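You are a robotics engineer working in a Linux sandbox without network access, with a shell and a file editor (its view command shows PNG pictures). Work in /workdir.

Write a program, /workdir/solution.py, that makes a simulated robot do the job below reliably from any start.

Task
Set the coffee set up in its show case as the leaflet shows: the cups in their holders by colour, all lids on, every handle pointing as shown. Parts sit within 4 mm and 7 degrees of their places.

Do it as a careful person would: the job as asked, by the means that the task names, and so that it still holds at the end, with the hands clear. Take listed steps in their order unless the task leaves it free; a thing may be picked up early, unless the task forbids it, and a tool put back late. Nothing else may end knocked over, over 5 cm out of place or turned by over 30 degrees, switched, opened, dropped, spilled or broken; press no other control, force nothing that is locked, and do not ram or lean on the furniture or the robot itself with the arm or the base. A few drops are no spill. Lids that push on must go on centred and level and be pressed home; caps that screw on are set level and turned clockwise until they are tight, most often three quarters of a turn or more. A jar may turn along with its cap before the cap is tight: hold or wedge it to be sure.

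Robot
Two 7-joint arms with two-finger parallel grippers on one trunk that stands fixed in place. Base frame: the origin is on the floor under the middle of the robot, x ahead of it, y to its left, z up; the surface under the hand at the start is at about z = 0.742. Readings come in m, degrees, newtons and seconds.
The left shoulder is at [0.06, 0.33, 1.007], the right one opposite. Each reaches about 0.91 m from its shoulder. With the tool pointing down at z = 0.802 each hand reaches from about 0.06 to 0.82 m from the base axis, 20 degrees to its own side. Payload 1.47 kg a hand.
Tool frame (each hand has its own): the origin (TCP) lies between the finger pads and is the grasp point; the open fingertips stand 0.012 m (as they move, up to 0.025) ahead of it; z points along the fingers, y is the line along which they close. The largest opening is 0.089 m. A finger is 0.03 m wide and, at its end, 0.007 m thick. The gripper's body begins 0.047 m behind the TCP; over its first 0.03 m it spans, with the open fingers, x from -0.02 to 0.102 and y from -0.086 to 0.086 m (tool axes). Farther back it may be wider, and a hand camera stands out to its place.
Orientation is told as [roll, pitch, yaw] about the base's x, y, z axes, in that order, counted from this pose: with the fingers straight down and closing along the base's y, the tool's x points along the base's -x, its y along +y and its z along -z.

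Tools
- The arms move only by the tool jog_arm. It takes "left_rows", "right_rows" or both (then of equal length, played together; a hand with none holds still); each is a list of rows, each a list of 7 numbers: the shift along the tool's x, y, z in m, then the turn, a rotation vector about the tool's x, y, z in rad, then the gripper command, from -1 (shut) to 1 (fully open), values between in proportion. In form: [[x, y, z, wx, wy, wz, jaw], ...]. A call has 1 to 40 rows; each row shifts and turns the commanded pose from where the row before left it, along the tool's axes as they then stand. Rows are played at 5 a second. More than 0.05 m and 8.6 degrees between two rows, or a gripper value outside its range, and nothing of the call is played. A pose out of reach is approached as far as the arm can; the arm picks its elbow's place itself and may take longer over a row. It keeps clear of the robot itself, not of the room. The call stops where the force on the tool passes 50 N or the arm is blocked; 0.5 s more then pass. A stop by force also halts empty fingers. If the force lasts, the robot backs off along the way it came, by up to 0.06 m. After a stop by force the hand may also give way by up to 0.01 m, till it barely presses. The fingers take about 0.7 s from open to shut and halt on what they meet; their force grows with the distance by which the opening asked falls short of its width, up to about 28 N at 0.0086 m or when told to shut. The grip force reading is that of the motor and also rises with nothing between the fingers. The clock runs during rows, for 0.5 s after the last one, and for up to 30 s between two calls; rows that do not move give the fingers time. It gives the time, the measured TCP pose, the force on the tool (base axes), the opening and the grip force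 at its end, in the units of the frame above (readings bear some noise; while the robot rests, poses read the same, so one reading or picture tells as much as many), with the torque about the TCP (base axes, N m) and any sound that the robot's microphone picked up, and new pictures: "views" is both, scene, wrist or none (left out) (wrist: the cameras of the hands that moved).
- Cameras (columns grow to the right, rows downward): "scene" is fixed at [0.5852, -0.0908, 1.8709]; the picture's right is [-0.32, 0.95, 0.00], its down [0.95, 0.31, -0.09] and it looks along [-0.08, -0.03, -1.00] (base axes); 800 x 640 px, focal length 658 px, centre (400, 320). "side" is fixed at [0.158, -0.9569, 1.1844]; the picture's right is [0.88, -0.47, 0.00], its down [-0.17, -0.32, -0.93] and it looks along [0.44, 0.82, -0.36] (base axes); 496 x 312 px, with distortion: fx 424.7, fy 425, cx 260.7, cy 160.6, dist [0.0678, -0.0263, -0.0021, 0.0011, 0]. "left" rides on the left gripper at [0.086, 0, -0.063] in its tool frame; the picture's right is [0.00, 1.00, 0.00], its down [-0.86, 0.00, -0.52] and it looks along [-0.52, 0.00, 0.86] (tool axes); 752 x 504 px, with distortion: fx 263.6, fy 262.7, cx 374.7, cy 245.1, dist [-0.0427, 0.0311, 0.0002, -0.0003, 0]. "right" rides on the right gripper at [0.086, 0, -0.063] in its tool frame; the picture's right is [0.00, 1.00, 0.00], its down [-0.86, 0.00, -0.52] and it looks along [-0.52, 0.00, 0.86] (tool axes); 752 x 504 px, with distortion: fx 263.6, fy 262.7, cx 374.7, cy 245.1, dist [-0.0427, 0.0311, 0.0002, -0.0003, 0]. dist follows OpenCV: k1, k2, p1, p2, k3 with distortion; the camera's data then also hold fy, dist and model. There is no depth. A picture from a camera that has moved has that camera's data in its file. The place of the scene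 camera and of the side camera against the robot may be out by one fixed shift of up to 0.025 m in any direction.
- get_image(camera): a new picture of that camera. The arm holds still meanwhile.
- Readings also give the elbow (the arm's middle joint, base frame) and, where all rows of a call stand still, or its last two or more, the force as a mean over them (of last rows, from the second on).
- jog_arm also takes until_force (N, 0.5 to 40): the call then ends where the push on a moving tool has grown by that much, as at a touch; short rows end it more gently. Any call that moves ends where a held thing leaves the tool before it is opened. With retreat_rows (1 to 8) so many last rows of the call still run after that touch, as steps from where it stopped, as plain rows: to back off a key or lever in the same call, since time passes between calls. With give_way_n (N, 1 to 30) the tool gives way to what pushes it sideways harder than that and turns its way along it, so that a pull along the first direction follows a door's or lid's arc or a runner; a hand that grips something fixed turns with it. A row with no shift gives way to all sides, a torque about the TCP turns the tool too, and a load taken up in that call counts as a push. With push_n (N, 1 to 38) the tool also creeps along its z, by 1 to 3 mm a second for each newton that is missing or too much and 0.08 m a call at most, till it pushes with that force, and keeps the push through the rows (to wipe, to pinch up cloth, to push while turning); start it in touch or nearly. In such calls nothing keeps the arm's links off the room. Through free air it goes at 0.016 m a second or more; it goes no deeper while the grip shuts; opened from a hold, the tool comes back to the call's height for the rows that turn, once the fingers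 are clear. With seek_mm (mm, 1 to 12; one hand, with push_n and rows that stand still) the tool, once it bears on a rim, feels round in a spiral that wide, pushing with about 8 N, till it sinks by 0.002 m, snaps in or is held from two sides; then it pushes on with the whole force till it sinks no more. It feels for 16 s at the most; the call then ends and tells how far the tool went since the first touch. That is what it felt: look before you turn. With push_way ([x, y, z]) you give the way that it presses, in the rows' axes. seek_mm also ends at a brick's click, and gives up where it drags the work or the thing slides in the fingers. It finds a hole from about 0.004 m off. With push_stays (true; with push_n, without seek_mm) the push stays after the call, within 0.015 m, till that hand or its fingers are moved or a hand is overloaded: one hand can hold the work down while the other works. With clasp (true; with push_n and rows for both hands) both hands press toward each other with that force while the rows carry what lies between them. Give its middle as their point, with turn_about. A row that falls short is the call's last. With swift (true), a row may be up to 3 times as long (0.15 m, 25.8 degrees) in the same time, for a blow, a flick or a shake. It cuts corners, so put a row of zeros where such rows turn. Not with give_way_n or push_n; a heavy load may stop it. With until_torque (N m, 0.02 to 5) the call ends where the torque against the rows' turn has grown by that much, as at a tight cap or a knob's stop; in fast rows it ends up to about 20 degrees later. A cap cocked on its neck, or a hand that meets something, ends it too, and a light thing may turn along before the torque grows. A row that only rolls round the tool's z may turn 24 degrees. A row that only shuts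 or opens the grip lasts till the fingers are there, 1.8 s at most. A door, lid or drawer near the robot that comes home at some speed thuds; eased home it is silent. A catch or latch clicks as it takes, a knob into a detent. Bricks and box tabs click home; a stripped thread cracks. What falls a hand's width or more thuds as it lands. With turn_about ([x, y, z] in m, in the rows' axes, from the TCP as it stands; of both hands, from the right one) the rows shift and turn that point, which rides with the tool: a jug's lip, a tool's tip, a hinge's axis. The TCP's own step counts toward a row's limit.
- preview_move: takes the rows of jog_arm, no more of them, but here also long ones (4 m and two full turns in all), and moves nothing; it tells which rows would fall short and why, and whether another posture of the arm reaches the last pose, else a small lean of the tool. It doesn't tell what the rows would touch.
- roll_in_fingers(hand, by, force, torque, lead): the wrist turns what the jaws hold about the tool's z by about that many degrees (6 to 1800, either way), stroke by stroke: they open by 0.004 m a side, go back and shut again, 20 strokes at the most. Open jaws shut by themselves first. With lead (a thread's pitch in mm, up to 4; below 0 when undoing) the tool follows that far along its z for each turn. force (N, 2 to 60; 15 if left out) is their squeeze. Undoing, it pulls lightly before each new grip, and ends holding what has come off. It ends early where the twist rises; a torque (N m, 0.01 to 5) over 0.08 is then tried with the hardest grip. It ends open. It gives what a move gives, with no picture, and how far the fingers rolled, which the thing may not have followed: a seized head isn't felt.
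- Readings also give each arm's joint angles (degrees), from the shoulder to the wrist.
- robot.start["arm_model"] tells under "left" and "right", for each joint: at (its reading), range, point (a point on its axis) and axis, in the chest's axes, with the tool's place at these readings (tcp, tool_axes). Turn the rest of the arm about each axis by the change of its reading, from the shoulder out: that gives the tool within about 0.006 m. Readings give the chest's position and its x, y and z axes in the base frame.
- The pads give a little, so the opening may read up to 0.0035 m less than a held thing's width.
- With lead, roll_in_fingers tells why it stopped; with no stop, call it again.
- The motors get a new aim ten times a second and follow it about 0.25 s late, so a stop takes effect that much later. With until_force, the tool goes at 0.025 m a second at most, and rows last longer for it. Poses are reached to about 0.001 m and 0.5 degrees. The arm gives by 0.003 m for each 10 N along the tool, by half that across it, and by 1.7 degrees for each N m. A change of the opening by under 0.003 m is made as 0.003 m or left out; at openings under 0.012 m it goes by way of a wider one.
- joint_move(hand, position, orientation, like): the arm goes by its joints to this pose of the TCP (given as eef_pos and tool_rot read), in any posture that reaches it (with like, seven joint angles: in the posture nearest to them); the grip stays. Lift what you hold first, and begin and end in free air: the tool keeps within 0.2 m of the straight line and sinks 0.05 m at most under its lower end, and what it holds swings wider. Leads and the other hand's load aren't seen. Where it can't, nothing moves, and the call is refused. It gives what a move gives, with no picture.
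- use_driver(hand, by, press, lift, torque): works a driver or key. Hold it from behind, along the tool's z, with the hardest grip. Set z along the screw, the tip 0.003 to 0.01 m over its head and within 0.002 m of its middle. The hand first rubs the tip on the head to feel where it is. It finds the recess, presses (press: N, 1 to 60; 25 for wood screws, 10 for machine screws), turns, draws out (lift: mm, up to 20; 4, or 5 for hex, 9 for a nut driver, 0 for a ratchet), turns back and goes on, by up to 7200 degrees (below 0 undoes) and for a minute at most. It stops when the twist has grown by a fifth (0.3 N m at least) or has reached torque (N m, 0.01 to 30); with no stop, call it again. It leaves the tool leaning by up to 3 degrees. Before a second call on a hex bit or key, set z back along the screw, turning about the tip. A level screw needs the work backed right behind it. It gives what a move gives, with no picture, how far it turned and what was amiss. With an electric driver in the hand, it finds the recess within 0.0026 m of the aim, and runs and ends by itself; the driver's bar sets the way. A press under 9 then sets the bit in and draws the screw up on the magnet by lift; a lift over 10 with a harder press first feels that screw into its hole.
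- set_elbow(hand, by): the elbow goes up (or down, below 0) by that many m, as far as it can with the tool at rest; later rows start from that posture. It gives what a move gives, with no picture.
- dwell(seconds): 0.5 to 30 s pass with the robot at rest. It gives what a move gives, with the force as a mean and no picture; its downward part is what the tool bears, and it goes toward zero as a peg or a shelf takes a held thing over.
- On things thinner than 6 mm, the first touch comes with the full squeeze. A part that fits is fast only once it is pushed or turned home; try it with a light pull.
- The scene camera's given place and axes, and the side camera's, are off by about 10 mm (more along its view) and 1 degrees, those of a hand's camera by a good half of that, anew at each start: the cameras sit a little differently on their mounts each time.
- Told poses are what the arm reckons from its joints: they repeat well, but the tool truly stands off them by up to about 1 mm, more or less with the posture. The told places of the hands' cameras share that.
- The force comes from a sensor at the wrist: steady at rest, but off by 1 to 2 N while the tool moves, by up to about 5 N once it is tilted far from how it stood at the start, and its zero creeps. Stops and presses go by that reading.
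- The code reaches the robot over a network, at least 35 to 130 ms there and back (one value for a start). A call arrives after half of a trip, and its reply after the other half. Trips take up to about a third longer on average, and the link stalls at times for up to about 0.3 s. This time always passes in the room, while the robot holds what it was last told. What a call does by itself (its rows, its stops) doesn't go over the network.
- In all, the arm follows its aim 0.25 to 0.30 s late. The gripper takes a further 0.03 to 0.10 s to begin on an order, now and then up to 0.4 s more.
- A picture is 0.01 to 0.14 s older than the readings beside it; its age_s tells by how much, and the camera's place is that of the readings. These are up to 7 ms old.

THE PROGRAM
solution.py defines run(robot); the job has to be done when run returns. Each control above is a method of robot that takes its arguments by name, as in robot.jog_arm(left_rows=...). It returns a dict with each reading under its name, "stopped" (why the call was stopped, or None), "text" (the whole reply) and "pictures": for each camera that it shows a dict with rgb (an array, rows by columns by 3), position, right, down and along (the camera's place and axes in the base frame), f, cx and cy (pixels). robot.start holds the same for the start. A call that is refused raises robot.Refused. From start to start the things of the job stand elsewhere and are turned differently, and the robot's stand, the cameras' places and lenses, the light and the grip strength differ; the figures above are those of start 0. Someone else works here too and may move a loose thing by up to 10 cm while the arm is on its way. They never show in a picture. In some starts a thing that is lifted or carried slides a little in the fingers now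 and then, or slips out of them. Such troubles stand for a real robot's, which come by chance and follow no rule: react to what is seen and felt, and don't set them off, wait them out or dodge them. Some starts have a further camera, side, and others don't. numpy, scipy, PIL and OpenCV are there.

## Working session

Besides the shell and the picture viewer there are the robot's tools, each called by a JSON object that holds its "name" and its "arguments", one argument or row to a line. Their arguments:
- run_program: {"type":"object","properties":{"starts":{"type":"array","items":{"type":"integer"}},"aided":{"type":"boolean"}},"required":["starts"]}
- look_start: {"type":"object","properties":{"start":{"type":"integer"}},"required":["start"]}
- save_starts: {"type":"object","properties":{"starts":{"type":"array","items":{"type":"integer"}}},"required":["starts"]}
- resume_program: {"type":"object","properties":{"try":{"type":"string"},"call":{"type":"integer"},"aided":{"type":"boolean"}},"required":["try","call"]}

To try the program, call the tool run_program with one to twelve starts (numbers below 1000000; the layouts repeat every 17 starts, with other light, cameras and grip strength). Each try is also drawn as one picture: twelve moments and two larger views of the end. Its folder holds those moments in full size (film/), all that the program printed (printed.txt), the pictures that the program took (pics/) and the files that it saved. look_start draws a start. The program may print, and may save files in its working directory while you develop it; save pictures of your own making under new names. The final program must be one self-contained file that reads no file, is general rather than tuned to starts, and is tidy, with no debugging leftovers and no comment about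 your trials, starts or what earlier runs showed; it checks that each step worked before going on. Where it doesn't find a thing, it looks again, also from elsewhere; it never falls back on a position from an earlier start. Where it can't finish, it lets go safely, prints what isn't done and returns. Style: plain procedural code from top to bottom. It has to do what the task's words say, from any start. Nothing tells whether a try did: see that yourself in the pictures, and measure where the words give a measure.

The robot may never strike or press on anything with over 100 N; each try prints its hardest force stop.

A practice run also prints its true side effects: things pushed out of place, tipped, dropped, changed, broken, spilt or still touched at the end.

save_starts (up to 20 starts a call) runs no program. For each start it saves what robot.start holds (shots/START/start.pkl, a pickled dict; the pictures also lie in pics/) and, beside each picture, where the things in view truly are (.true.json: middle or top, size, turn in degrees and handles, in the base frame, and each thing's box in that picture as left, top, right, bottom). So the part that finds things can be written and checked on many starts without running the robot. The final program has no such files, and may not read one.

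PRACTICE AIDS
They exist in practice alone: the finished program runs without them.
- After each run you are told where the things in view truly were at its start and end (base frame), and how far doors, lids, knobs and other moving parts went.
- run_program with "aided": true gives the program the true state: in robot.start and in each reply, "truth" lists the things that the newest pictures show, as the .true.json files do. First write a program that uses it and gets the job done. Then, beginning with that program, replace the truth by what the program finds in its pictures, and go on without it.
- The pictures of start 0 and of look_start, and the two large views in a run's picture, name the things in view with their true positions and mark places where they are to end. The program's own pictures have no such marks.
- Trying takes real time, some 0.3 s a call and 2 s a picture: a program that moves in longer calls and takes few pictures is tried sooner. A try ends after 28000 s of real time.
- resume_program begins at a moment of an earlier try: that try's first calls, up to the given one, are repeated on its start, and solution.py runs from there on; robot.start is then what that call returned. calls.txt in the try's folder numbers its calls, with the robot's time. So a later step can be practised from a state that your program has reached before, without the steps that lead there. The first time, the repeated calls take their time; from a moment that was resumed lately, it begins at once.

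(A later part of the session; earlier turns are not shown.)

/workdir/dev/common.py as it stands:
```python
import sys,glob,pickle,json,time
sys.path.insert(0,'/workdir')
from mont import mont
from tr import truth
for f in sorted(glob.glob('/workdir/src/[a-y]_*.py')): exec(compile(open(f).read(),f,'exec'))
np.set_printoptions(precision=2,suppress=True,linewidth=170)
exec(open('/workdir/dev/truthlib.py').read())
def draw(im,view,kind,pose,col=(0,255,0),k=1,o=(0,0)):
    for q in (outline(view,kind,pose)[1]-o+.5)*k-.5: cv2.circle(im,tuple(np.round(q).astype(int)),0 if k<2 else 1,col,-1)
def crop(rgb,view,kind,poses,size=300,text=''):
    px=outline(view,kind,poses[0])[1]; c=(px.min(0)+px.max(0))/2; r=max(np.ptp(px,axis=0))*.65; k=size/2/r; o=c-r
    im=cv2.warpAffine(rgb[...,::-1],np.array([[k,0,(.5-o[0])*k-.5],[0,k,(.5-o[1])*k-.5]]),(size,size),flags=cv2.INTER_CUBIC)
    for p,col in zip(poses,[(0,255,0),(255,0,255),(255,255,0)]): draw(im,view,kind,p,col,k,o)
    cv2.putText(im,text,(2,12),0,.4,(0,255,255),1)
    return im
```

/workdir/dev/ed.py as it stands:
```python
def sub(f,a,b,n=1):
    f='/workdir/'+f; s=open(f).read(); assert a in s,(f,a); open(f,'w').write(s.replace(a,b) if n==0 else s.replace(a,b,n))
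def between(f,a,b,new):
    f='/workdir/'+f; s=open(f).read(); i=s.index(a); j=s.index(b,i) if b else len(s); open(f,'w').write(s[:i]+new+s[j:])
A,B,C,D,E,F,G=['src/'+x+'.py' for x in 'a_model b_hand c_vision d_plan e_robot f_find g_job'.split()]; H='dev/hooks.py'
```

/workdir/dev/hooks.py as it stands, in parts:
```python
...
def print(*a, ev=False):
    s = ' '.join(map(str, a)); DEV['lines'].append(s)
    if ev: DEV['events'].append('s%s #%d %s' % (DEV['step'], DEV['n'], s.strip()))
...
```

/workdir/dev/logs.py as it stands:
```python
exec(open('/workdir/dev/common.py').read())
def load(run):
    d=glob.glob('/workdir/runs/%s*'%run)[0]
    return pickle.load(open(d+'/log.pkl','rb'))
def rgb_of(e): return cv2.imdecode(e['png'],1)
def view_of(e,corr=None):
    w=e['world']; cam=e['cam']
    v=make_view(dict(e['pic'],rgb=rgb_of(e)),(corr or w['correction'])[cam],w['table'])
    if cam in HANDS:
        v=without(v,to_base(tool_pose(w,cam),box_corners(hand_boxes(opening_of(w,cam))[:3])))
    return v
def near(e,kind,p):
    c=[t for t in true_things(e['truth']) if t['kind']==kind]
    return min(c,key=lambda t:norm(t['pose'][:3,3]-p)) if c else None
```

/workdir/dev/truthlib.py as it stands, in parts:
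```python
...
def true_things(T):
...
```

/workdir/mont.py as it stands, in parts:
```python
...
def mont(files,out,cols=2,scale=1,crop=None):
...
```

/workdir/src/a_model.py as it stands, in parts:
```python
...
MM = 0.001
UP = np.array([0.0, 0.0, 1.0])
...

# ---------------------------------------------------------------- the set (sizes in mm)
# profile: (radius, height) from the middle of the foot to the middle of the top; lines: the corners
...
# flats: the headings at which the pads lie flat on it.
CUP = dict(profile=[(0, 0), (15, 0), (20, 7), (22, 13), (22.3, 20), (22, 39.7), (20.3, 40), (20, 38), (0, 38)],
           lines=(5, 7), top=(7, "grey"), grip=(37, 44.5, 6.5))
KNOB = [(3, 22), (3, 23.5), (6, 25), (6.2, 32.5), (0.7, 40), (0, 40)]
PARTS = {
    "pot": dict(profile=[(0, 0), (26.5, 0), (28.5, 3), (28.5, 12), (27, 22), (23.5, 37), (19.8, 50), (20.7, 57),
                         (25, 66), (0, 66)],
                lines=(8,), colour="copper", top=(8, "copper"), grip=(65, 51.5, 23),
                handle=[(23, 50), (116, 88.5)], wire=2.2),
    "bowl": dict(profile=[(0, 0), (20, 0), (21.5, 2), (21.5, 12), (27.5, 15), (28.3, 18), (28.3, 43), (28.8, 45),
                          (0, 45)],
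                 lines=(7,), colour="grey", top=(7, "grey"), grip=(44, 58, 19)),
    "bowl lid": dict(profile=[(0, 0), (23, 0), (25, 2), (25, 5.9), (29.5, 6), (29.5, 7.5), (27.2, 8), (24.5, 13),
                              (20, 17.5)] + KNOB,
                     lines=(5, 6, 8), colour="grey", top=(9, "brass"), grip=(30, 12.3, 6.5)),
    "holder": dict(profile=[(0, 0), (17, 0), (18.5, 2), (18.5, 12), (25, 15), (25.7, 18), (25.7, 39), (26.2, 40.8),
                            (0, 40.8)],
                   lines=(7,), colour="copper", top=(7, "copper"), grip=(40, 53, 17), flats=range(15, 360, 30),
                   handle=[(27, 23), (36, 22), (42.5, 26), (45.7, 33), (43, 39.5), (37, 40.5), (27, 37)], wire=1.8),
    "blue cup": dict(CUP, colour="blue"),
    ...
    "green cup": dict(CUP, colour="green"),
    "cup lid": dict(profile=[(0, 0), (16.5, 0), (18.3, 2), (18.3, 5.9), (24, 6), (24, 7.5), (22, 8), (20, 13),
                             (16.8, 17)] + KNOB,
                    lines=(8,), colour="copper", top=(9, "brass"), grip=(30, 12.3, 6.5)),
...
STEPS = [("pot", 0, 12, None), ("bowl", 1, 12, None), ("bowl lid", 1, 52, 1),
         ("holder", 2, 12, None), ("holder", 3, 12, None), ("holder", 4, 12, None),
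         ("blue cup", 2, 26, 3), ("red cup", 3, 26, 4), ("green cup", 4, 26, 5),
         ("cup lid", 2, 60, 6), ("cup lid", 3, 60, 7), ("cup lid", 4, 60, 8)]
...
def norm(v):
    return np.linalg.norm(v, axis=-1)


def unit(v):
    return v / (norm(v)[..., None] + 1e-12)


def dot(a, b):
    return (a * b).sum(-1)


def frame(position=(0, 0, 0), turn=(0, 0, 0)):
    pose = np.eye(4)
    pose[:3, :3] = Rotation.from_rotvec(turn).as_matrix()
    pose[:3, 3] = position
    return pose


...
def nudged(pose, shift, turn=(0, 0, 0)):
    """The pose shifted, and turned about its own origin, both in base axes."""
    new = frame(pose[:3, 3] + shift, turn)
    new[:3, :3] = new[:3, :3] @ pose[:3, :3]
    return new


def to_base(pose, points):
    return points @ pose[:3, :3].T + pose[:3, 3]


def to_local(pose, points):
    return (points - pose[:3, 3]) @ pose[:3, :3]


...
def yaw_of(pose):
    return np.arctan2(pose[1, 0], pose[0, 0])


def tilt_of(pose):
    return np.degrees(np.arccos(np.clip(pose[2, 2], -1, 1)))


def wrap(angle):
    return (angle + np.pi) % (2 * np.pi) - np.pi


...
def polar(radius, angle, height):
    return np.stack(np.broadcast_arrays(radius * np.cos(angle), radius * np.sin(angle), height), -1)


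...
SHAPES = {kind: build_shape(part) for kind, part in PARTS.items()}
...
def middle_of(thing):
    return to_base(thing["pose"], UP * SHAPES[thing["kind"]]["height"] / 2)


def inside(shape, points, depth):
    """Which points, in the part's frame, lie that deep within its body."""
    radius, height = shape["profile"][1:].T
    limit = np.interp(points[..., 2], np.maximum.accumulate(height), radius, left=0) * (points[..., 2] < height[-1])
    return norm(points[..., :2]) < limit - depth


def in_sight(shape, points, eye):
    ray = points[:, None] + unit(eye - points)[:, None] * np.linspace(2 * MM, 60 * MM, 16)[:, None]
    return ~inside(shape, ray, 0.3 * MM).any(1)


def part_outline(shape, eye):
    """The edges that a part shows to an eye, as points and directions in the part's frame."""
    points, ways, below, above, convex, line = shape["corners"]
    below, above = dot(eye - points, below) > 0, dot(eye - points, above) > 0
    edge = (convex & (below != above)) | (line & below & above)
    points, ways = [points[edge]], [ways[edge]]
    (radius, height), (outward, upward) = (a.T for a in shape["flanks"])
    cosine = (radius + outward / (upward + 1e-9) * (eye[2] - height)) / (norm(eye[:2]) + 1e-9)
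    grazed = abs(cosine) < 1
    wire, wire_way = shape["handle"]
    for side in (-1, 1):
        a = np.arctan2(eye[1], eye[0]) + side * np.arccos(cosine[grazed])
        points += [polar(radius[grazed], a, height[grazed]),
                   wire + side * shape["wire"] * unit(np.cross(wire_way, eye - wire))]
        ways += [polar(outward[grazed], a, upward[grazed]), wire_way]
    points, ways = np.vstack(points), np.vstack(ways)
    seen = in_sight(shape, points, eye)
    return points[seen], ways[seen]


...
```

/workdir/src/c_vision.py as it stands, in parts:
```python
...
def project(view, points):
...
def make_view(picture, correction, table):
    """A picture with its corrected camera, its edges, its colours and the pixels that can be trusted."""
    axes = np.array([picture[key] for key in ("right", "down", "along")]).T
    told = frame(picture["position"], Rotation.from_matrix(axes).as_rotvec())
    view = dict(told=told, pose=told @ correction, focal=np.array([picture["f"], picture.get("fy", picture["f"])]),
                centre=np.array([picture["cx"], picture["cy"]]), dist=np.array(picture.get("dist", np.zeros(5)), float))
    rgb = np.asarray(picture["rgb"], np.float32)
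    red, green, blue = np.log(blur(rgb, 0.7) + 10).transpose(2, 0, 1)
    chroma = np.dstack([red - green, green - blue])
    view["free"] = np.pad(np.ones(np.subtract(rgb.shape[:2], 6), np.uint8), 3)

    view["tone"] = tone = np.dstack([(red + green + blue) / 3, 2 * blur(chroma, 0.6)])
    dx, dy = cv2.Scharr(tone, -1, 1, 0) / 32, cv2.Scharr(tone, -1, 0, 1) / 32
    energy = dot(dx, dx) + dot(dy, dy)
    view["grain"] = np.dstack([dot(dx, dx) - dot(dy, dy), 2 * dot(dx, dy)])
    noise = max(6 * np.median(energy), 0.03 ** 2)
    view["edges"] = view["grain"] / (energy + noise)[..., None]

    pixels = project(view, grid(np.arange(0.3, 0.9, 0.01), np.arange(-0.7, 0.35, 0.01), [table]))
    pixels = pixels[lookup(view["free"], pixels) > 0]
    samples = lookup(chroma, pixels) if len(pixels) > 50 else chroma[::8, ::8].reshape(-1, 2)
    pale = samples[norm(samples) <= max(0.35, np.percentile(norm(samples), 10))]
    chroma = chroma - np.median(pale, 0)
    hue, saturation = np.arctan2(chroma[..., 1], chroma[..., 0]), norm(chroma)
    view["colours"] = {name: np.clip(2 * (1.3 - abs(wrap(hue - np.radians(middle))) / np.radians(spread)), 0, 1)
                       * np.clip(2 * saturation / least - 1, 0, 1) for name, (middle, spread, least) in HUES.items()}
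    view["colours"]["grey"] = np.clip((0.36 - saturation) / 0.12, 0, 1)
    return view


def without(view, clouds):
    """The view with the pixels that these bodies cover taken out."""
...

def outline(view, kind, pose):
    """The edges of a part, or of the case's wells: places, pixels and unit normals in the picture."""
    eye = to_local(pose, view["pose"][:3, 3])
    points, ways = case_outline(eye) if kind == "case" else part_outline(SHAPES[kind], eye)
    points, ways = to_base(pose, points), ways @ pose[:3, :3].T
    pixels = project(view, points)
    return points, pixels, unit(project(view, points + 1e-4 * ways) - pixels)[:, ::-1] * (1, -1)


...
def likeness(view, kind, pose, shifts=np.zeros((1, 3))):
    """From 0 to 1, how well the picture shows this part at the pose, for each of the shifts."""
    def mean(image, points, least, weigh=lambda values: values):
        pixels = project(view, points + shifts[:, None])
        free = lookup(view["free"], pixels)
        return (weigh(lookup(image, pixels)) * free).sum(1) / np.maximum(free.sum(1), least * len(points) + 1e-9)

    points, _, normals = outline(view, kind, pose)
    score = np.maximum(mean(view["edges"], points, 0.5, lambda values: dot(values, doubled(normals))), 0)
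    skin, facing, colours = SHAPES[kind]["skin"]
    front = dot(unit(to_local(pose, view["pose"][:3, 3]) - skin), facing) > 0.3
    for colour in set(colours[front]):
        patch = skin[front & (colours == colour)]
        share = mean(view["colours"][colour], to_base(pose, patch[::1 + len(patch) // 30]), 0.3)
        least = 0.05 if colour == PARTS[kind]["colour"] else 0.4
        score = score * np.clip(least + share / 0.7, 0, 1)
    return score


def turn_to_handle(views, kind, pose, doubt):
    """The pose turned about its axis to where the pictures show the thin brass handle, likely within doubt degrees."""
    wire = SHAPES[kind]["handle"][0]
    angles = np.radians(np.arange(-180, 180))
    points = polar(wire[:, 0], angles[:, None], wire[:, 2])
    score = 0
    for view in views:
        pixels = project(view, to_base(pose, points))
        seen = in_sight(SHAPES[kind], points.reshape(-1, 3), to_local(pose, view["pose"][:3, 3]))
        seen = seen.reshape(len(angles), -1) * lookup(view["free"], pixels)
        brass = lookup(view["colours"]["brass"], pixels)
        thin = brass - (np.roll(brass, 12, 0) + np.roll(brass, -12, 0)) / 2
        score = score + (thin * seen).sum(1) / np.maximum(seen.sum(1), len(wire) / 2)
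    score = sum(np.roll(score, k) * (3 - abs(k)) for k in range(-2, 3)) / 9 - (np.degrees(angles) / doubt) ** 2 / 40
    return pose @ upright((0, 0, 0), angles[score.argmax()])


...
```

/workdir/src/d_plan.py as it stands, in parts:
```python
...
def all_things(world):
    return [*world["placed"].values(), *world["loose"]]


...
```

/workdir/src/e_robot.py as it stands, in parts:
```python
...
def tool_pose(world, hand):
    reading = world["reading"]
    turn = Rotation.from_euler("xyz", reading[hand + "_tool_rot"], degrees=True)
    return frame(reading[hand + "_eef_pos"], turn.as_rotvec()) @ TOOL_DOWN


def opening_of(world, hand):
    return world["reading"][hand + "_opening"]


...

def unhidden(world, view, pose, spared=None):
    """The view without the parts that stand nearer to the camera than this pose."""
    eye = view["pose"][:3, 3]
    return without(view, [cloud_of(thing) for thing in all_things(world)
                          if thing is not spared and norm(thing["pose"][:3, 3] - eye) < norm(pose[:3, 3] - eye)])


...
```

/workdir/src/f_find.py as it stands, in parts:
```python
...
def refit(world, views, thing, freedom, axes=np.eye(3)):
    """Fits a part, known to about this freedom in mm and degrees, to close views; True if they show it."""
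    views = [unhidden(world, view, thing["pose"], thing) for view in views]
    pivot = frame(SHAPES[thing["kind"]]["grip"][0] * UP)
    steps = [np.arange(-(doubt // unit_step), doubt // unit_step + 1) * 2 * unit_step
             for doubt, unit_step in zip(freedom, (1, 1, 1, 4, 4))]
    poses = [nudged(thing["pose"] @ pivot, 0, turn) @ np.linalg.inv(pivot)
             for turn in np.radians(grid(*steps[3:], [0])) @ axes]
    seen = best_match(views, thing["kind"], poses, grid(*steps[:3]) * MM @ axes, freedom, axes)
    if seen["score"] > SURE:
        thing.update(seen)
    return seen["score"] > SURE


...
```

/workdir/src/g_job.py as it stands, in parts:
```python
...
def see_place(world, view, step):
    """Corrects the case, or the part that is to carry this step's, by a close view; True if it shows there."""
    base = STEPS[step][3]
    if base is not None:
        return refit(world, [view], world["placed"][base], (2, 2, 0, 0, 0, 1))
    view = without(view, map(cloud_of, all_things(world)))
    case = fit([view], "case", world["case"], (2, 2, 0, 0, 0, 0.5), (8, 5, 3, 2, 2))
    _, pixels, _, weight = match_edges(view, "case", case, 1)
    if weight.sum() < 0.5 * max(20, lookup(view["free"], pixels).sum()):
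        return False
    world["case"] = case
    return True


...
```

```bash
cd /workdir && python3 - <<'EOF'
exec(open('dev/ed.py').read())
sub(A,'(20, 7), (22, 13), (22.3, 20), (22, 39.7), (20.3, 40), (20, 38), (0, 38)],\n           lines=(5, 7), top=(7,','(20, 7), (21.3, 13), (22.4, 39.5), (20.5, 39.5), (20, 38.3), (0, 38.3)],\n           lines=(4, 6), top=(6,')
sub(A,'(26.5, 0), (28.5, 3), (28.5, 12), (27, 22), (23.5, 37), (19.8, 50), (20.7, 57),\n                         (25, 66)','(27, 0), (28, 3), (28.3, 12), (27.3, 22), (23.4, 37), (19.8, 50), (20.3, 57.3),\n                         (24.7, 66)')
sub(A,'[(23, 50), (116, 88.5)]','[(22.8, 50.5), (116, 88.6)]')
sub(A,'(27.5, 15), (28.3, 18), (28.3, 43), (28.8, 45),\n                          (0, 45)],\n                 lines=(7,), colour="grey", top=(7,','(27.5, 15), (28.2, 18), (28.4, 45), (0, 45)],\n                 lines=(6,), colour="grey", top=(6,')
sub(A,'(29.5, 7.5), (27.2, 8), (24.5, 13),\n                              (20, 17.5)','(29.6, 7.2), (27.2, 8.3), (24.9, 13.2),\n                              (20, 17.8)')
sub(A,'(25, 15), (25.7, 18), (25.7, 39), (26.2, 40.8),\n                            (0, 40.8)],\n                   lines=(7,), colour="copper", top=(7,','(25.4, 15.6), (25.8, 18), (25.9, 40.7), (0, 40.7)],\n                   lines=(6,), colour="copper", top=(6,')
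sub(A,'[(27, 23), (36, 22), (42.5, 26), (45.7, 33), (43, 39.5), (37, 40.5), (27, 37)]','[(27, 22.7), (36, 21.6), (42.4, 26), (45.5, 33), (42.6, 39.5), (37, 41), (27, 36.8)]')
sub(A,'(18.3, 5.9), (24, 6), (24, 7.5), (22, 8), (20, 13),\n                             (16.8, 17)','(18.3, 5.4), (24, 5.5), (24, 7), (22.2, 8), (20.2, 13),\n                             (16.8, 17.3)')
sub(A,'(6, 25), (6.2, 32.5), (0.7, 40)','(5.8, 24.6), (6, 32.6), (0.6, 40)')
between(A,'def in_sight','def part_outline','''def in_sight(shape, points, eye):
    """Which points the part's body doesn't hide from the eye, all in its frame."""
    way = unit(eye - points)
    steps = dot(shape["height"] / 2 * UP - points, way)[:, None] + np.linspace(-40 * MM, 40 * MM, 28)
    return ~inside(shape, points[:, None] + way[:, None] * np.maximum(steps, 2 * MM)[..., None], 0.3 * MM).any(1)


''')
sub(C,'def outline(view, kind, pose):','''def unhidden(view, points):
    """Which points lie neither behind one of the view's other parts nor sunk in its case."""
    seen, eye = np.ones(len(points), bool), view["pose"][:3, 3]
    for thing in view["others"]:
        if (norm(np.cross(unit(points - eye), middle_of(thing) - eye)) < 0.045).any():
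            seen &= in_sight(SHAPES[thing["kind"]], to_local(thing["pose"], points), to_local(thing["pose"], eye))
    return seen


def outline(view, kind, pose):''')
sub(C,'Which points lie neither behind one of the view\'s other parts nor sunk in its case.','Which points lie behind none of the other parts that the view knows of.')
sub(C,'''    pixels = project(view, points)
    return points, pixels, unit''','''    seen = unhidden(view, points)
    points, ways, pixels = points[seen], ways[seen], project(view, points[seen])
    return points, pixels, unit''')
sub(C,'view = dict(told=told,','view = dict(others=[], told=told,')
sub(C,'facing) > 0.3\n','facing) > 0.3\n    front &= unhidden(view, to_base(pose, skin))\n')
sub(C,'        seen = seen.reshape(len(angles), -1)','        seen &= unhidden(view, to_base(pose, points.reshape(-1, 3)))\n        seen = seen.reshape(len(angles), -1)')
between(E,'def unhidden','# ------','''def among(world, view, thing=None):
    """The view, told of all parts but this one, which may hide what is looked for."""
    return dict(view, others=[other for other in all_things(world) if other is not thing])


''')
sub(F,'unhidden(world, view, thing["pose"], thing)','among(world, view, thing)')
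sub(G,'view = without(view, map(cloud_of, all_things(world)))','view = among(world, view)')
EOF
cat > dev/ev.py <<'EOF'
exec(open('/workdir/dev/logs.py').read())
rng=np.random.default_rng(0); R={}; bad=[]
only=sys.argv[1].split(',')
for run in sys.argv[2:]:
    L=load(run); Fs=pickle.load(open(glob.glob('runs/%s*'%run)[0]+'/fits.pkl','rb'))
    for f in Fs:
        es=[e for e in L if e['n']<=f['n']][-f['views']:]; e=es[-1]; w=e['world']; h=e['cam']; k=f['kind']; by=f['by']
        if by=='take' and opening_of(w,h)<.08: by='grip'
        if only!=['all'] and by not in only: continue
        TT=[t for t in true_things(e['truth']) if t['kind'] in SHAPES]
        t=min([t for t in TT if t['kind']==k],key=lambda t:norm((t['pose']-f['pre'])[:3,3]),default=None)
        if not t or norm((t['pose']-f['pre'])[:3,3])>.02 or t['tilt']>(15 if f['freedom'][4] else 1): continue
        tool=tool_pose(w,h); ax=tool[:3,:3].T if by=='carry' else np.eye(3); fr=np.array(f['freedom'])
        z=rng.uniform(-1,1,6)*fr
        th=dict(kind=k,pose=nudged(t['pose'],z[:3]*MM@ax,np.radians(z[3:])@ax),score=0)
        W=dict(w,placed={},loose=[o for o in TT if o is not t]); vs=[view_of(x) for x in es]
        ok=refit(W,vs,th,f['freedom'],ax)
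        d=(middle_of(th)-middle_of(t))*1e3; u=unit(tool[:3,0]*(1,1,0))
        r=[d@u,d@np.cross(UP,u),d[2],tilt_of(th['pose'])-t['tilt'],np.degrees(wrap(yaw_of(th['pose'])-yaw_of(t['pose'])))*bool(SHAPES[k]['wire']),th['score']]
        if ok: R.setdefault((by,k if 'lid' in k else k.split()[-1]),[]).append(r)
        if not ok or norm(d)>3 or abs(r[3])>3.5 or abs(r[4])>3.5:
            print(run,f['n'],by,k,ok,np.array(r))
            for x,v in zip(es,vs): bad.append(crop(rgb_of(x),among(W,v),k,[th['pose']],260,'%s %d %s'%(run[-2:],x['n'],by)))
for k in sorted(R): print('%-22s'%' '.join(k),len(R[k]),np.mean(R[k],0),np.std(R[k],0),'min s %.2f'%np.min(R[k],0)[5])
if bad: mont(bad[:30],'v/a.png',6)
EOF
time python3 dev/ev.py all 008_start0 008_start9 008_start11 008_start13
```

```text
008_start0 163 move_part bowl True [-0.04 -0.21  2.5   5.55 -0.    0.81]
008_start0 241 move_part holder True [-0.58 -1.1  -0.33  4.22  0.24  0.79]
008_start0 259 carry holder True [-6.92  0.46 -4.08  5.47 -1.4   0.64]
008_start0 310 carry holder True [ 0.51  0.52 -0.11 -0.36 -4.34  0.72]
008_start0 353 move_part holder True [ 0.31  1.81 -0.46  4.98 -0.72  0.72]
008_start0 381 move_part holder True [-0.13  3.39 -1.83  5.24 -1.33  0.72]
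008_start0 463 move_part red cup True [-2.28 -0.02 -2.25  9.23  0.    0.84]
008_start9 67 move_part pot True [0.52 0.35 3.06 1.08 0.23 0.66]
008_start9 85 carry bowl True [-2.05 -0.03 -2.47  5.16  0.    0.72]
008_start9 96 move_part bowl True [-0.95  1.11  1.84  4.53  0.    0.82]
008_start9 215 move_part holder True [ 0.34  3.71 -0.66  5.73 -3.35  0.75]
008_start9 260 move_part holder True [ 0.17  2.65  2.01  2.9  -0.44  0.78]
008_start9 366 move_part holder True [-3.31  3.88  0.84 14.12 -0.01  0.8 ]
008_start9 452 move_part holder True [-3.28  3.27  1.3   8.76 -3.66  0.79]
008_start9 593 move_part red cup True [-0.17  0.11  1.47  3.79 -0.    0.91]
008_start9 607 carry red cup True [ 1.85 -0.91  2.57  4.8  -0.    0.93]
008_start9 715 carry red cup True [-5.73 -0.3  -5.56 14.11 -0.    0.8 ]
008_start11 70 carry pot True [-5.54 -0.39  0.76 12.18 -0.59  0.87]
008_start11 87 carry pot True [-3.33  0.37  5.31 -9.59 -1.16  0.78]
008_start11 104 carry pot True [-9.82  0.09 -4.48 11.01 -1.63  0.84]
008_start11 206 carry bowl True [-2.42  0.24 -3.65  5.61  0.    0.73]
008_start11 217 move_part bowl True [-0.77  0.36  0.28  6.32 -0.    0.9 ]
008_start11 289 carry holder True [ 2.53  0.65  1.21  4.81 -1.43  0.59]
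008_start11 300 move_part holder True [-0.41  1.68  0.18  4.99 -1.53  0.79]
008_start11 374 carry holder True [-2.92  0.67 -2.83  3.18  1.72  0.75]
008_start11 529 carry holder True [-10.6   -0.09  -3.81   7.43  -2.23   0.55]
008_start13 86 carry pot True [-0.49  1.02 -0.67  5.28 -0.69  0.69]
008_start13 97 move_part pot True [0.34 2.54 3.73 1.94 1.09 0.78]
008_start13 106 take bowl True [0.68 3.44 0.   0.   0.   0.76]
008_start13 130 move_part bowl True [ 1.17  0.48  3.81  7.08 -0.    0.9 ]
008_start13 148 carry bowl lid True [-3.17 -0.37 -0.68  0.09 -0.    0.54]
008_start13 215 move_part holder True [-0.36  2.11 -2.2   3.32 -1.21  0.76]
008_start13 306 move_part holder True [-1.51  3.75  2.88  5.57 -2.23  0.76]
008_start13 353 carry holder True [ 2.87 -0.4   6.8  13.53 -9.13  0.6 ]
008_start13 397 move_part holder True [ 0.11  1.46 -0.26  4.52 -1.75  0.79]
008_start13 444 carry holder True [-1.58  0.35 -2.57  3.3  -0.07  0.78]
008_start13 473 carry holder True [-1.9   0.91 -1.84 -4.38  4.86  0.56]
008_start13 625 move_part holder True [ 2.48  0.18  3.2   2.43 -0.61  0.79]
008_start13 675 move_part holder True [-0.94  3.32  1.23  4.79 -3.49  0.77]
008_start13 703 move_part holder True [ 2.65  0.96  4.2   1.22 -1.09  0.79]
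008_start13 732 move_part red cup True [-2.58 -0.79 -2.3  14.23  0.    0.86]
carry bowl             4 [-0.74  0.29 -1.3   3.7   0.    0.76] [1.5  0.53 1.82 1.95 0.   0.05] min s 0.72
carry bowl lid         6 [-0.59  0.11  0.13  0.22  0.    0.66] [1.34 0.32 0.7  1.19 0.   0.07] min s 0.54
carry cup              25 [-0.21  0.36 -0.1   1.07  0.    0.86] [1.48 0.5  1.54 2.92 0.   0.06] min s 0.76
carry cup lid          2 [ 0.05  0.23 -0.41  1.56  0.    0.82] [0.08 0.32 0.88 0.95 0.   0.02] min s 0.81
carry holder           47 [-0.43  0.39 -0.24  1.16 -0.68  0.71] [2.21 0.55 1.68 2.63 1.98 0.08] min s 0.55
carry pot              11 [-1.27  0.04  0.75  2.38 -0.12  0.75] [3.43 0.5  2.18 5.64 1.1  0.09] min s 0.59
grip bowl              5 [0.84 0.91 0.   0.   0.   0.7 ] [0.47 0.96 0.   0.   0.   0.06] min s 0.64
grip bowl lid          5 [-0.28  0.55  0.    0.    0.    0.81] [0.64 0.52 0.   0.   0.   0.02] min s 0.79
grip cup               24 [ 0.11  0.62  0.   -0.17  0.    0.87] [0.7  0.7  0.   0.37 0.   0.05] min s 0.78
grip cup lid           2 [0.36 0.58 0.   0.   0.   0.84] [0.13 0.08 0.   0.   0.   0.04] min s 0.80
grip holder            26 [ 0.33  0.15  0.   -0.08 -0.09  0.74] [0.89 0.81 0.   0.27 1.1  0.07] min s 0.54
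grip pot               9 [ 0.18  0.04 -0.    0.   -0.22  0.74] [0.63 0.69 0.   0.   0.81 0.12] min s 0.41
move_part bowl         4 [-0.15  0.43  2.1   5.87  0.    0.86] [0.83 0.47 1.27 0.94 0.   0.04] min s 0.81
move_part bowl lid     6 [-0.01  0.17  0.34  0.75  0.    0.8 ] [0.83 0.4  0.57 0.87 0.   0.03] min s 0.76
move_part cup          15 [-0.01  0.25 -0.14  2.65  0.    0.91] [1.14 0.46 1.03 3.77 0.   0.03] min s 0.84
move_part cup lid      2 [ 0.28  0.27 -0.23  0.71  0.    0.82] [0.02 0.16 0.63 0.2  0.   0.01] min s 0.81
move_part holder       23 [-0.13  1.55  0.5   4.1  -1.51  0.77] [1.33 1.5  1.67 2.74 1.04 0.03] min s 0.70
move_part pot          5 [-0.2   0.73  2.42  1.79  0.76  0.74] [0.64 0.93 1.05 0.56 0.64 0.06] min s 0.66
see_place bowl         6 [0.46 0.33 0.   0.   0.   0.72] [0.68 0.37 0.   0.   0.   0.1 ] min s 0.52
see_place cup          2 [ 2.52 -0.1   0.    0.    0.    0.53] [0.45 0.04 0.   0.   0.   0.05] min s 0.48
see_place holder       15 [ 0.99  1.02  0.    0.   -0.25  0.77] [0.53 0.67 0.   0.   0.72 0.06] min s 0.63
take bowl              5 [0.32 1.58 0.   0.   0.   0.72] [0.57 1.02 0.   0.   0.   0.04] min s 0.68
take bowl lid          7 [0.05 0.23 0.   0.   0.   0.79] [0.47 0.8  0.   0.   0.   0.03] min s 0.75
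take cup               29 [0.2  0.44 0.   0.   0.   0.91] [0.61 0.67 0.   0.   0.   0.02] min s 0.86
take cup lid           2 [-0.03  0.42  0.    0.    0.    0.88] [0.07 0.04 0.   0.   0.   0.03] min s 0.85
take holder            29 [ 0.64  0.38  0.    0.   -0.61  0.79] [1.01 0.93 0.   0.   1.06 0.04] min s 0.72
take pot               9 [-0.05  0.21  0.    0.   -0.16  0.79] [0.62 0.53 0.   0.   0.56 0.12] min s 0.47
real	1m8.285s
user	1m7.767s
sys	0m0.360s
```

View /workdir/v/a.png

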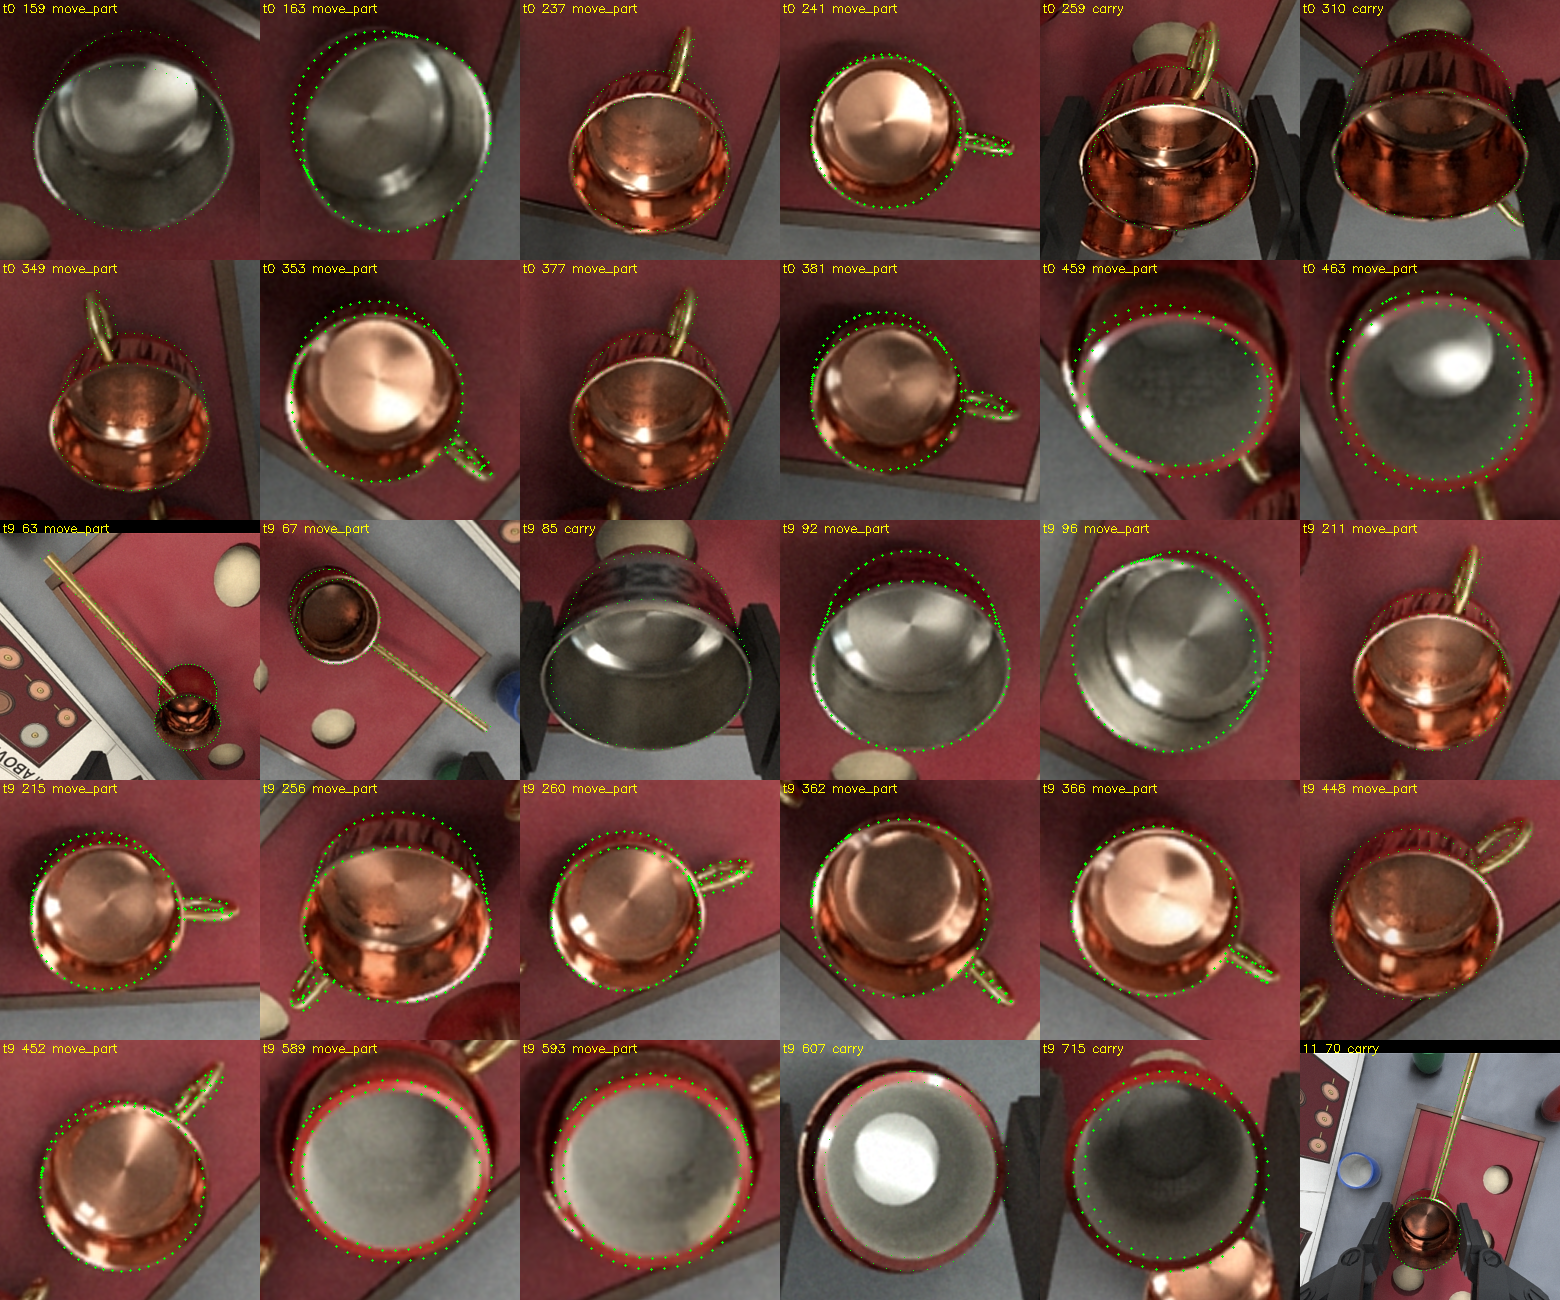

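```bash
cd /workdir && cat > dev/sl.py <<'EOF'
exec(open('/workdir/dev/logs.py').read())
for run in sys.argv[1:]:
    L=load(run); g=None; out=[]
    for e in L:
        if e['by'] not in('take','carry') or not e['truth']: continue
        w=e['world'];h=e['cam'];k=STEPS[e['step']][0]; tool=tool_pose(w,h); t=near(e,k,tool[:3,3]-.03*UP)
        if not t: continue
        c=to_local(tool,t['centre'])*1e3
        if e['by']=='take': g=(c,t['tilt'],e['n'])
        elif g:
            d=c-g[0]; out.append('%d:%s'%(e['step'],'%s/%d#%d'%(d.round(1),t['tilt'],e['n']) if norm(d)>1.5 or t['tilt']>1 else '.')); g=None
    print(run,' '.join(out))
EOF
python3 dev/sl.py 008_start0 008_start9 008_start11 008_start13; grep -h "REFUSED\|STOP\|SOUND\|glide fail\|leaflet" runs/008_*/trace.txt | cut -c1-150; grep -B8 REFUSED runs/008_start11/trace.txt | cut -c1-170 | head -12; grep -h "^cal" runs/008_*/trace.txt
```

```text
008_start0 0:[ 1.9  0.7 -0.5]/0#53 0:[ 0.6 -0.1  2.5]/3#76 0:. 1:. 2:. 3:. 4:. 5:. 5:[-0.6  0.  -0.5]/2#338 5:[ 0.3 -0.3  0.2]/2#366 6:. 6:[-0.3 -0.1  0.3]/9#423 7:. 8:. 9:.
008_start9 0:[ 1.4 -1.  -0.1]/0#56 1:. 2:. 2:[0.  0.2 0.9]/5#138 3:. 4:. 4:[0.1 0.2 0.4]/3#228 4:[-0.1 -0.2 -0.3]/2#273 4:[0.1 0.2 0. ]/3#338 4:. 5:. 6:. 7:. 7:[ 0.2 -0.5 -0. ]/9#582 7:[-1.   0.3  0.8]/7#607 7:. 7:. 7:. 7:. 8:. 8:[ 0.8 -0.1 -0.1]/7#843 8:[1.5 0.6 0.8]/15#867
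008_start11 0:. 0:. 0:. 1:. 2:. 2:[-0.  0. -0.]/3#260 3:. 4:. 4:[-0.3  0.3 -0.2]/2#346 4:[ 0.3  0.3 -0.1]/2#374 4:[ 0.6 -0.5  0.4]/2#402 5:. 5:[-0.1 -0.3  0. ]/4#529 5:. 6:. 6:[ 0.6 -0.8 -0.3]/9#627 7:. 8:. 11:.
008_start13 0:. 0:[-0.3  4.   1.2]/1#86 1:. 2:. 3:. 3:[ 2.1  0.2 -0.4]/0#200 3:[0.1 0.7 0.2]/2#228 3:[-0.7  1.   0.4]/6#291 3:[-0.2 -0.  -0.6]/11#319 3:[0.4 1.2 0.1]/7#382 3:[-0.2 -0.2 -0.4]/2#410 3:[ 0.   0.8 -0.3]/8#473 3:. 4:[-0.3  0.6 -0. ]/2#610 5:. 5:[-0.2 -0.   0.5]/2#688 7:. 8:.
   STOP glide in row 9 (right hand): the held thing left the tool; the com
   STOP glide in row 6 (right hand): the held thing left the tool; the com
   REFUSED joint_move it found no way there; nothing moved [0.17833311328739587, 0.5837661803702621, 1.037]
   REFUSED joint_move it found no way there; nothing moved [0.08440360796934428, -0.6089345154656888, 1.037]
   REFUSED joint_move it found no way there; nothing moved [0.6708217125149536, -0.20254066860057168, 0.925941796621353]
   STOP glide in row 4 (right hand): the held thing left the tool; the com
   STOP glide in row 6 (right hand): the held thing left the tool; the com
   STOP glide in row 5 (right hand): the held thing left the tool; the com
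   glide fail put [-3.5 -1.4 16.3] [15.3, 76.3, -6.9, 21.5, -18.8, 113.8, 139.4]
   glide fail let_go [-1.8  1.1 -4.9] [2.2, 55.6, 2.7, 47.6, -2.1, 97.3, -113.3]
  take True 0.012
  refit #260 carry bowl lid True s0.70 moved [-1.   1.3  3.1] [-5.   2.   0.1] err[-1.   0.9  1.3] y0.0 tilt 5.3/3
  refit #260 see_place bowl True s0.72 moved [-1.2 -0.4  0. ] [0. 0. 0.] err[ 0.  -0.3 -1.1] y0.0 tilt 0.0/0
   touch #262 [0.3 0.2 1.8] [-0.1, 0.2, 0.1] [-0.03, -0.03, 0.01]
  seat True 1
  refit #271 move_part bowl lid True s0.88 moved [0.8 0.7 0.8] [-2.1  1.5  0.1] err[-0.1  1.4 -0.2] y0.0 tilt 2.5/0
  home True [0.8 0.7 0.8] tilt 2.5 yaw 0.0
STEP 3 holder #271 t 457.8 real 310
   REFUSED joint_move it found no way there; nothing moved [0.08440360796934428, -0.6089345154656888, 1.037]
--
  hunt red cup [ 672.8 -222.6  765.9] ('s0.39', 'err[94.3 -2.8 15.5] y0.0 tilt 140.9/0')
  plan None red cup [ 683.  -230.2  814. ]
cal left err[ 0.2 -1.4 -0.3] y-0.0 tilt 0.0/0 [ 0.7 -4.   6.7]
cal right err[-0.1 -0.4 -0.7] y-0.1 tilt 0.0/0 [-0.9 -2.2  5.1]
cal left err[-0.1  0.   0.4] y-0.5 tilt 0.0/0 [  0.7   4.9 -12.6]
cal right err[ 0.1  0.1 -0.9] y-1.0 tilt 0.0/0 [4.7 4.2 0.2]
cal left err[-0.8 -0.1 -0.3] y0.3 tilt 0.0/0 [-0.8  7.6 11. ]
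cal right err[-0.8  1.5  0.4] y-0.4 tilt 0.0/0 [-3.5  3.9  8.5]
cal left err[-1.1  0.6 -0.3] y0.2 tilt 0.0/0 [ -1.4  -3.6 -10.1]
cal right err[0.1 0.7 0.2] y-0.2 tilt 0.0/0 [-1.5  3.4 -6.5]
```

```bash
cd /workdir && cat > dev/ev2.py <<'EOF'
exec(open('/workdir/dev/logs.py').read())
SURE=0
rng=np.random.default_rng(0); R={}
for run in sys.argv[1:]:
    L=load(run); Fs=pickle.load(open(glob.glob('runs/%s*'%run)[0]+'/fits.pkl','rb'))
    for f in Fs:
        es=[e for e in L if e['n']<=f['n']][-f['views']:]; e=es[-1]; w=e['world']; h=e['cam']; k=f['kind']; by=f['by']
        if by=='take' and opening_of(w,h)<.08: by='grip'
        if by not in('grip','carry','move_part'): continue
        TT=[t for t in true_things(e['truth']) if t['kind'] in SHAPES]
        t=min([t for t in TT if t['kind']==k],key=lambda t:norm((t['pose']-f['pre'])[:3,3]),default=None)
        if by=='grip': grip=None
        if not t or norm((t['pose']-f['pre'])[:3,3])>.02 or t['tilt']>1: continue
        tool=tool_pose(w,h); ax=tool[:3,:3].T if by=='carry' else np.eye(3)
        W=dict(w,placed={},loose=[o for o in TT if o is not t]); vs=[view_of(x) for x in es]
        def go(p,fr):
            th=dict(kind=k,pose=p,score=0); refit(W,vs,th,fr,ax); return th
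        key=(by,k if 'lid' in k else k.split()[-1])
        if by=='grip': grip=np.linalg.inv(tool)@go(t['pose'],(1,1,0,0,0,5))['pose']
        elif by=='carry' and grip is not None:
            p=tool@grip; piv=frame(SHAPES[k]['grip'][0]*UP)
            a,b,c=[go(p,fr) for fr in((0,0,0,0,0,.01),(4,.3,4,0,0,5),(4,.3,4,0,8,5))]
            d=go(nudged(p,ax[0]*.002*rng.choice([-1,1])),(0,0,0,0,0,.01))
            g=go(nudged(p@piv,0,ax[1]*.14*rng.choice([-1,1]))@np.linalg.inv(piv),(4,.3,4,0,0,5))
            R.setdefault(key,[]).append([b['score']-a['score'],b['score']-d['score'],c['score']-b['score'],c['score']-g['score'],*((b['pose']-p)[:3,3]@ax.T*1e3)[[0,2]]])
        elif by=='move_part':
            a,b=go(t['pose'],(2,2,.3,0,0,10)),go(t['pose'],(2,2,4,4,4,10))
            c=go(nudged(t['pose'],-.004*UP,polar(.14,rng.uniform(0,6.28),0)),(2,2,.3,0,0,10))
            R.setdefault(key,[]).append([a['score'],b['score']-a['score'],b['score']-c['score']])
for k in sorted(R): print('%-20s'%' '.join(k),len(R[k]),*np.percentile(R[k],(0,50,100),0).T)
EOF
time python3 dev/ev2.py 008_start0 008_start9 008_start11 008_start13
```

```text
carry bowl           4 [0.04 0.05 0.17] [0.22 0.37 0.45] [0.01 0.02 0.04] [0.06 0.23 0.3 ] [-1.    0.07  1.5 ] [-0.37 -0.34  0.82]
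carry bowl lid       4 [-0.02  0.01  0.03] [0.27 0.32 0.35] [-0.    0.    0.01] [0.06 0.1  0.13] [-0.28  0.2   0.78] [-0.85 -0.41  0.68]
carry cup            18 [-0.03  0.03  0.23] [-0.    0.3   0.46] [-0.01 -0.    0.03] [0.03 0.26 0.35] [-1.39 -0.31  3.2 ] [-1.03  0.12  1.5 ]
carry cup lid        2 [-0.01  0.    0.01] [0.18 0.26 0.35] [-0.01  0.    0.01] [0.14 0.16 0.17] [-0.29 -0.28 -0.26] [0.26 0.64 1.01]
carry holder         21 [-0.02  0.01  0.09] [0.06 0.28 0.43] [-0.04  0.    0.09] [0.03 0.18 0.33] [-2.4   0.28  1.56] [-1.2  -0.14  2.23]
carry pot            8 [-0.15  0.03  0.17] [0.07 0.14 0.2 ] [-0.    0.02  0.03] [-0.01  0.18  0.26] [-0.26  0.78  1.39] [-1.54 -0.21  0.57]
move_part bowl       4 [0.81 0.85 0.87] [-0.03  0.01  0.05] [0.17 0.22 0.29]
move_part bowl lid   6 [0.77 0.81 0.84] [-0.01 -0.    0.01] [0.14 0.18 0.19]
move_part cup        15 [0.86 0.92 0.94] [-0.01  0.    0.02] [-0.    0.09  0.56]
move_part cup lid    2 [0.81 0.81 0.82] [-0.    0.    0.01] [0.13 0.16 0.2 ]
move_part holder     23 [0.65 0.76 0.8 ] [-0.01  0.02  0.07] [0.05 0.14 0.23]
move_part pot        5 [0.66 0.72 0.77] [-0.03  0.01  0.07] [0.19 0.24 0.29]
real	0m52.577s
user	0m52.483s
sys	0m0.288s
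```

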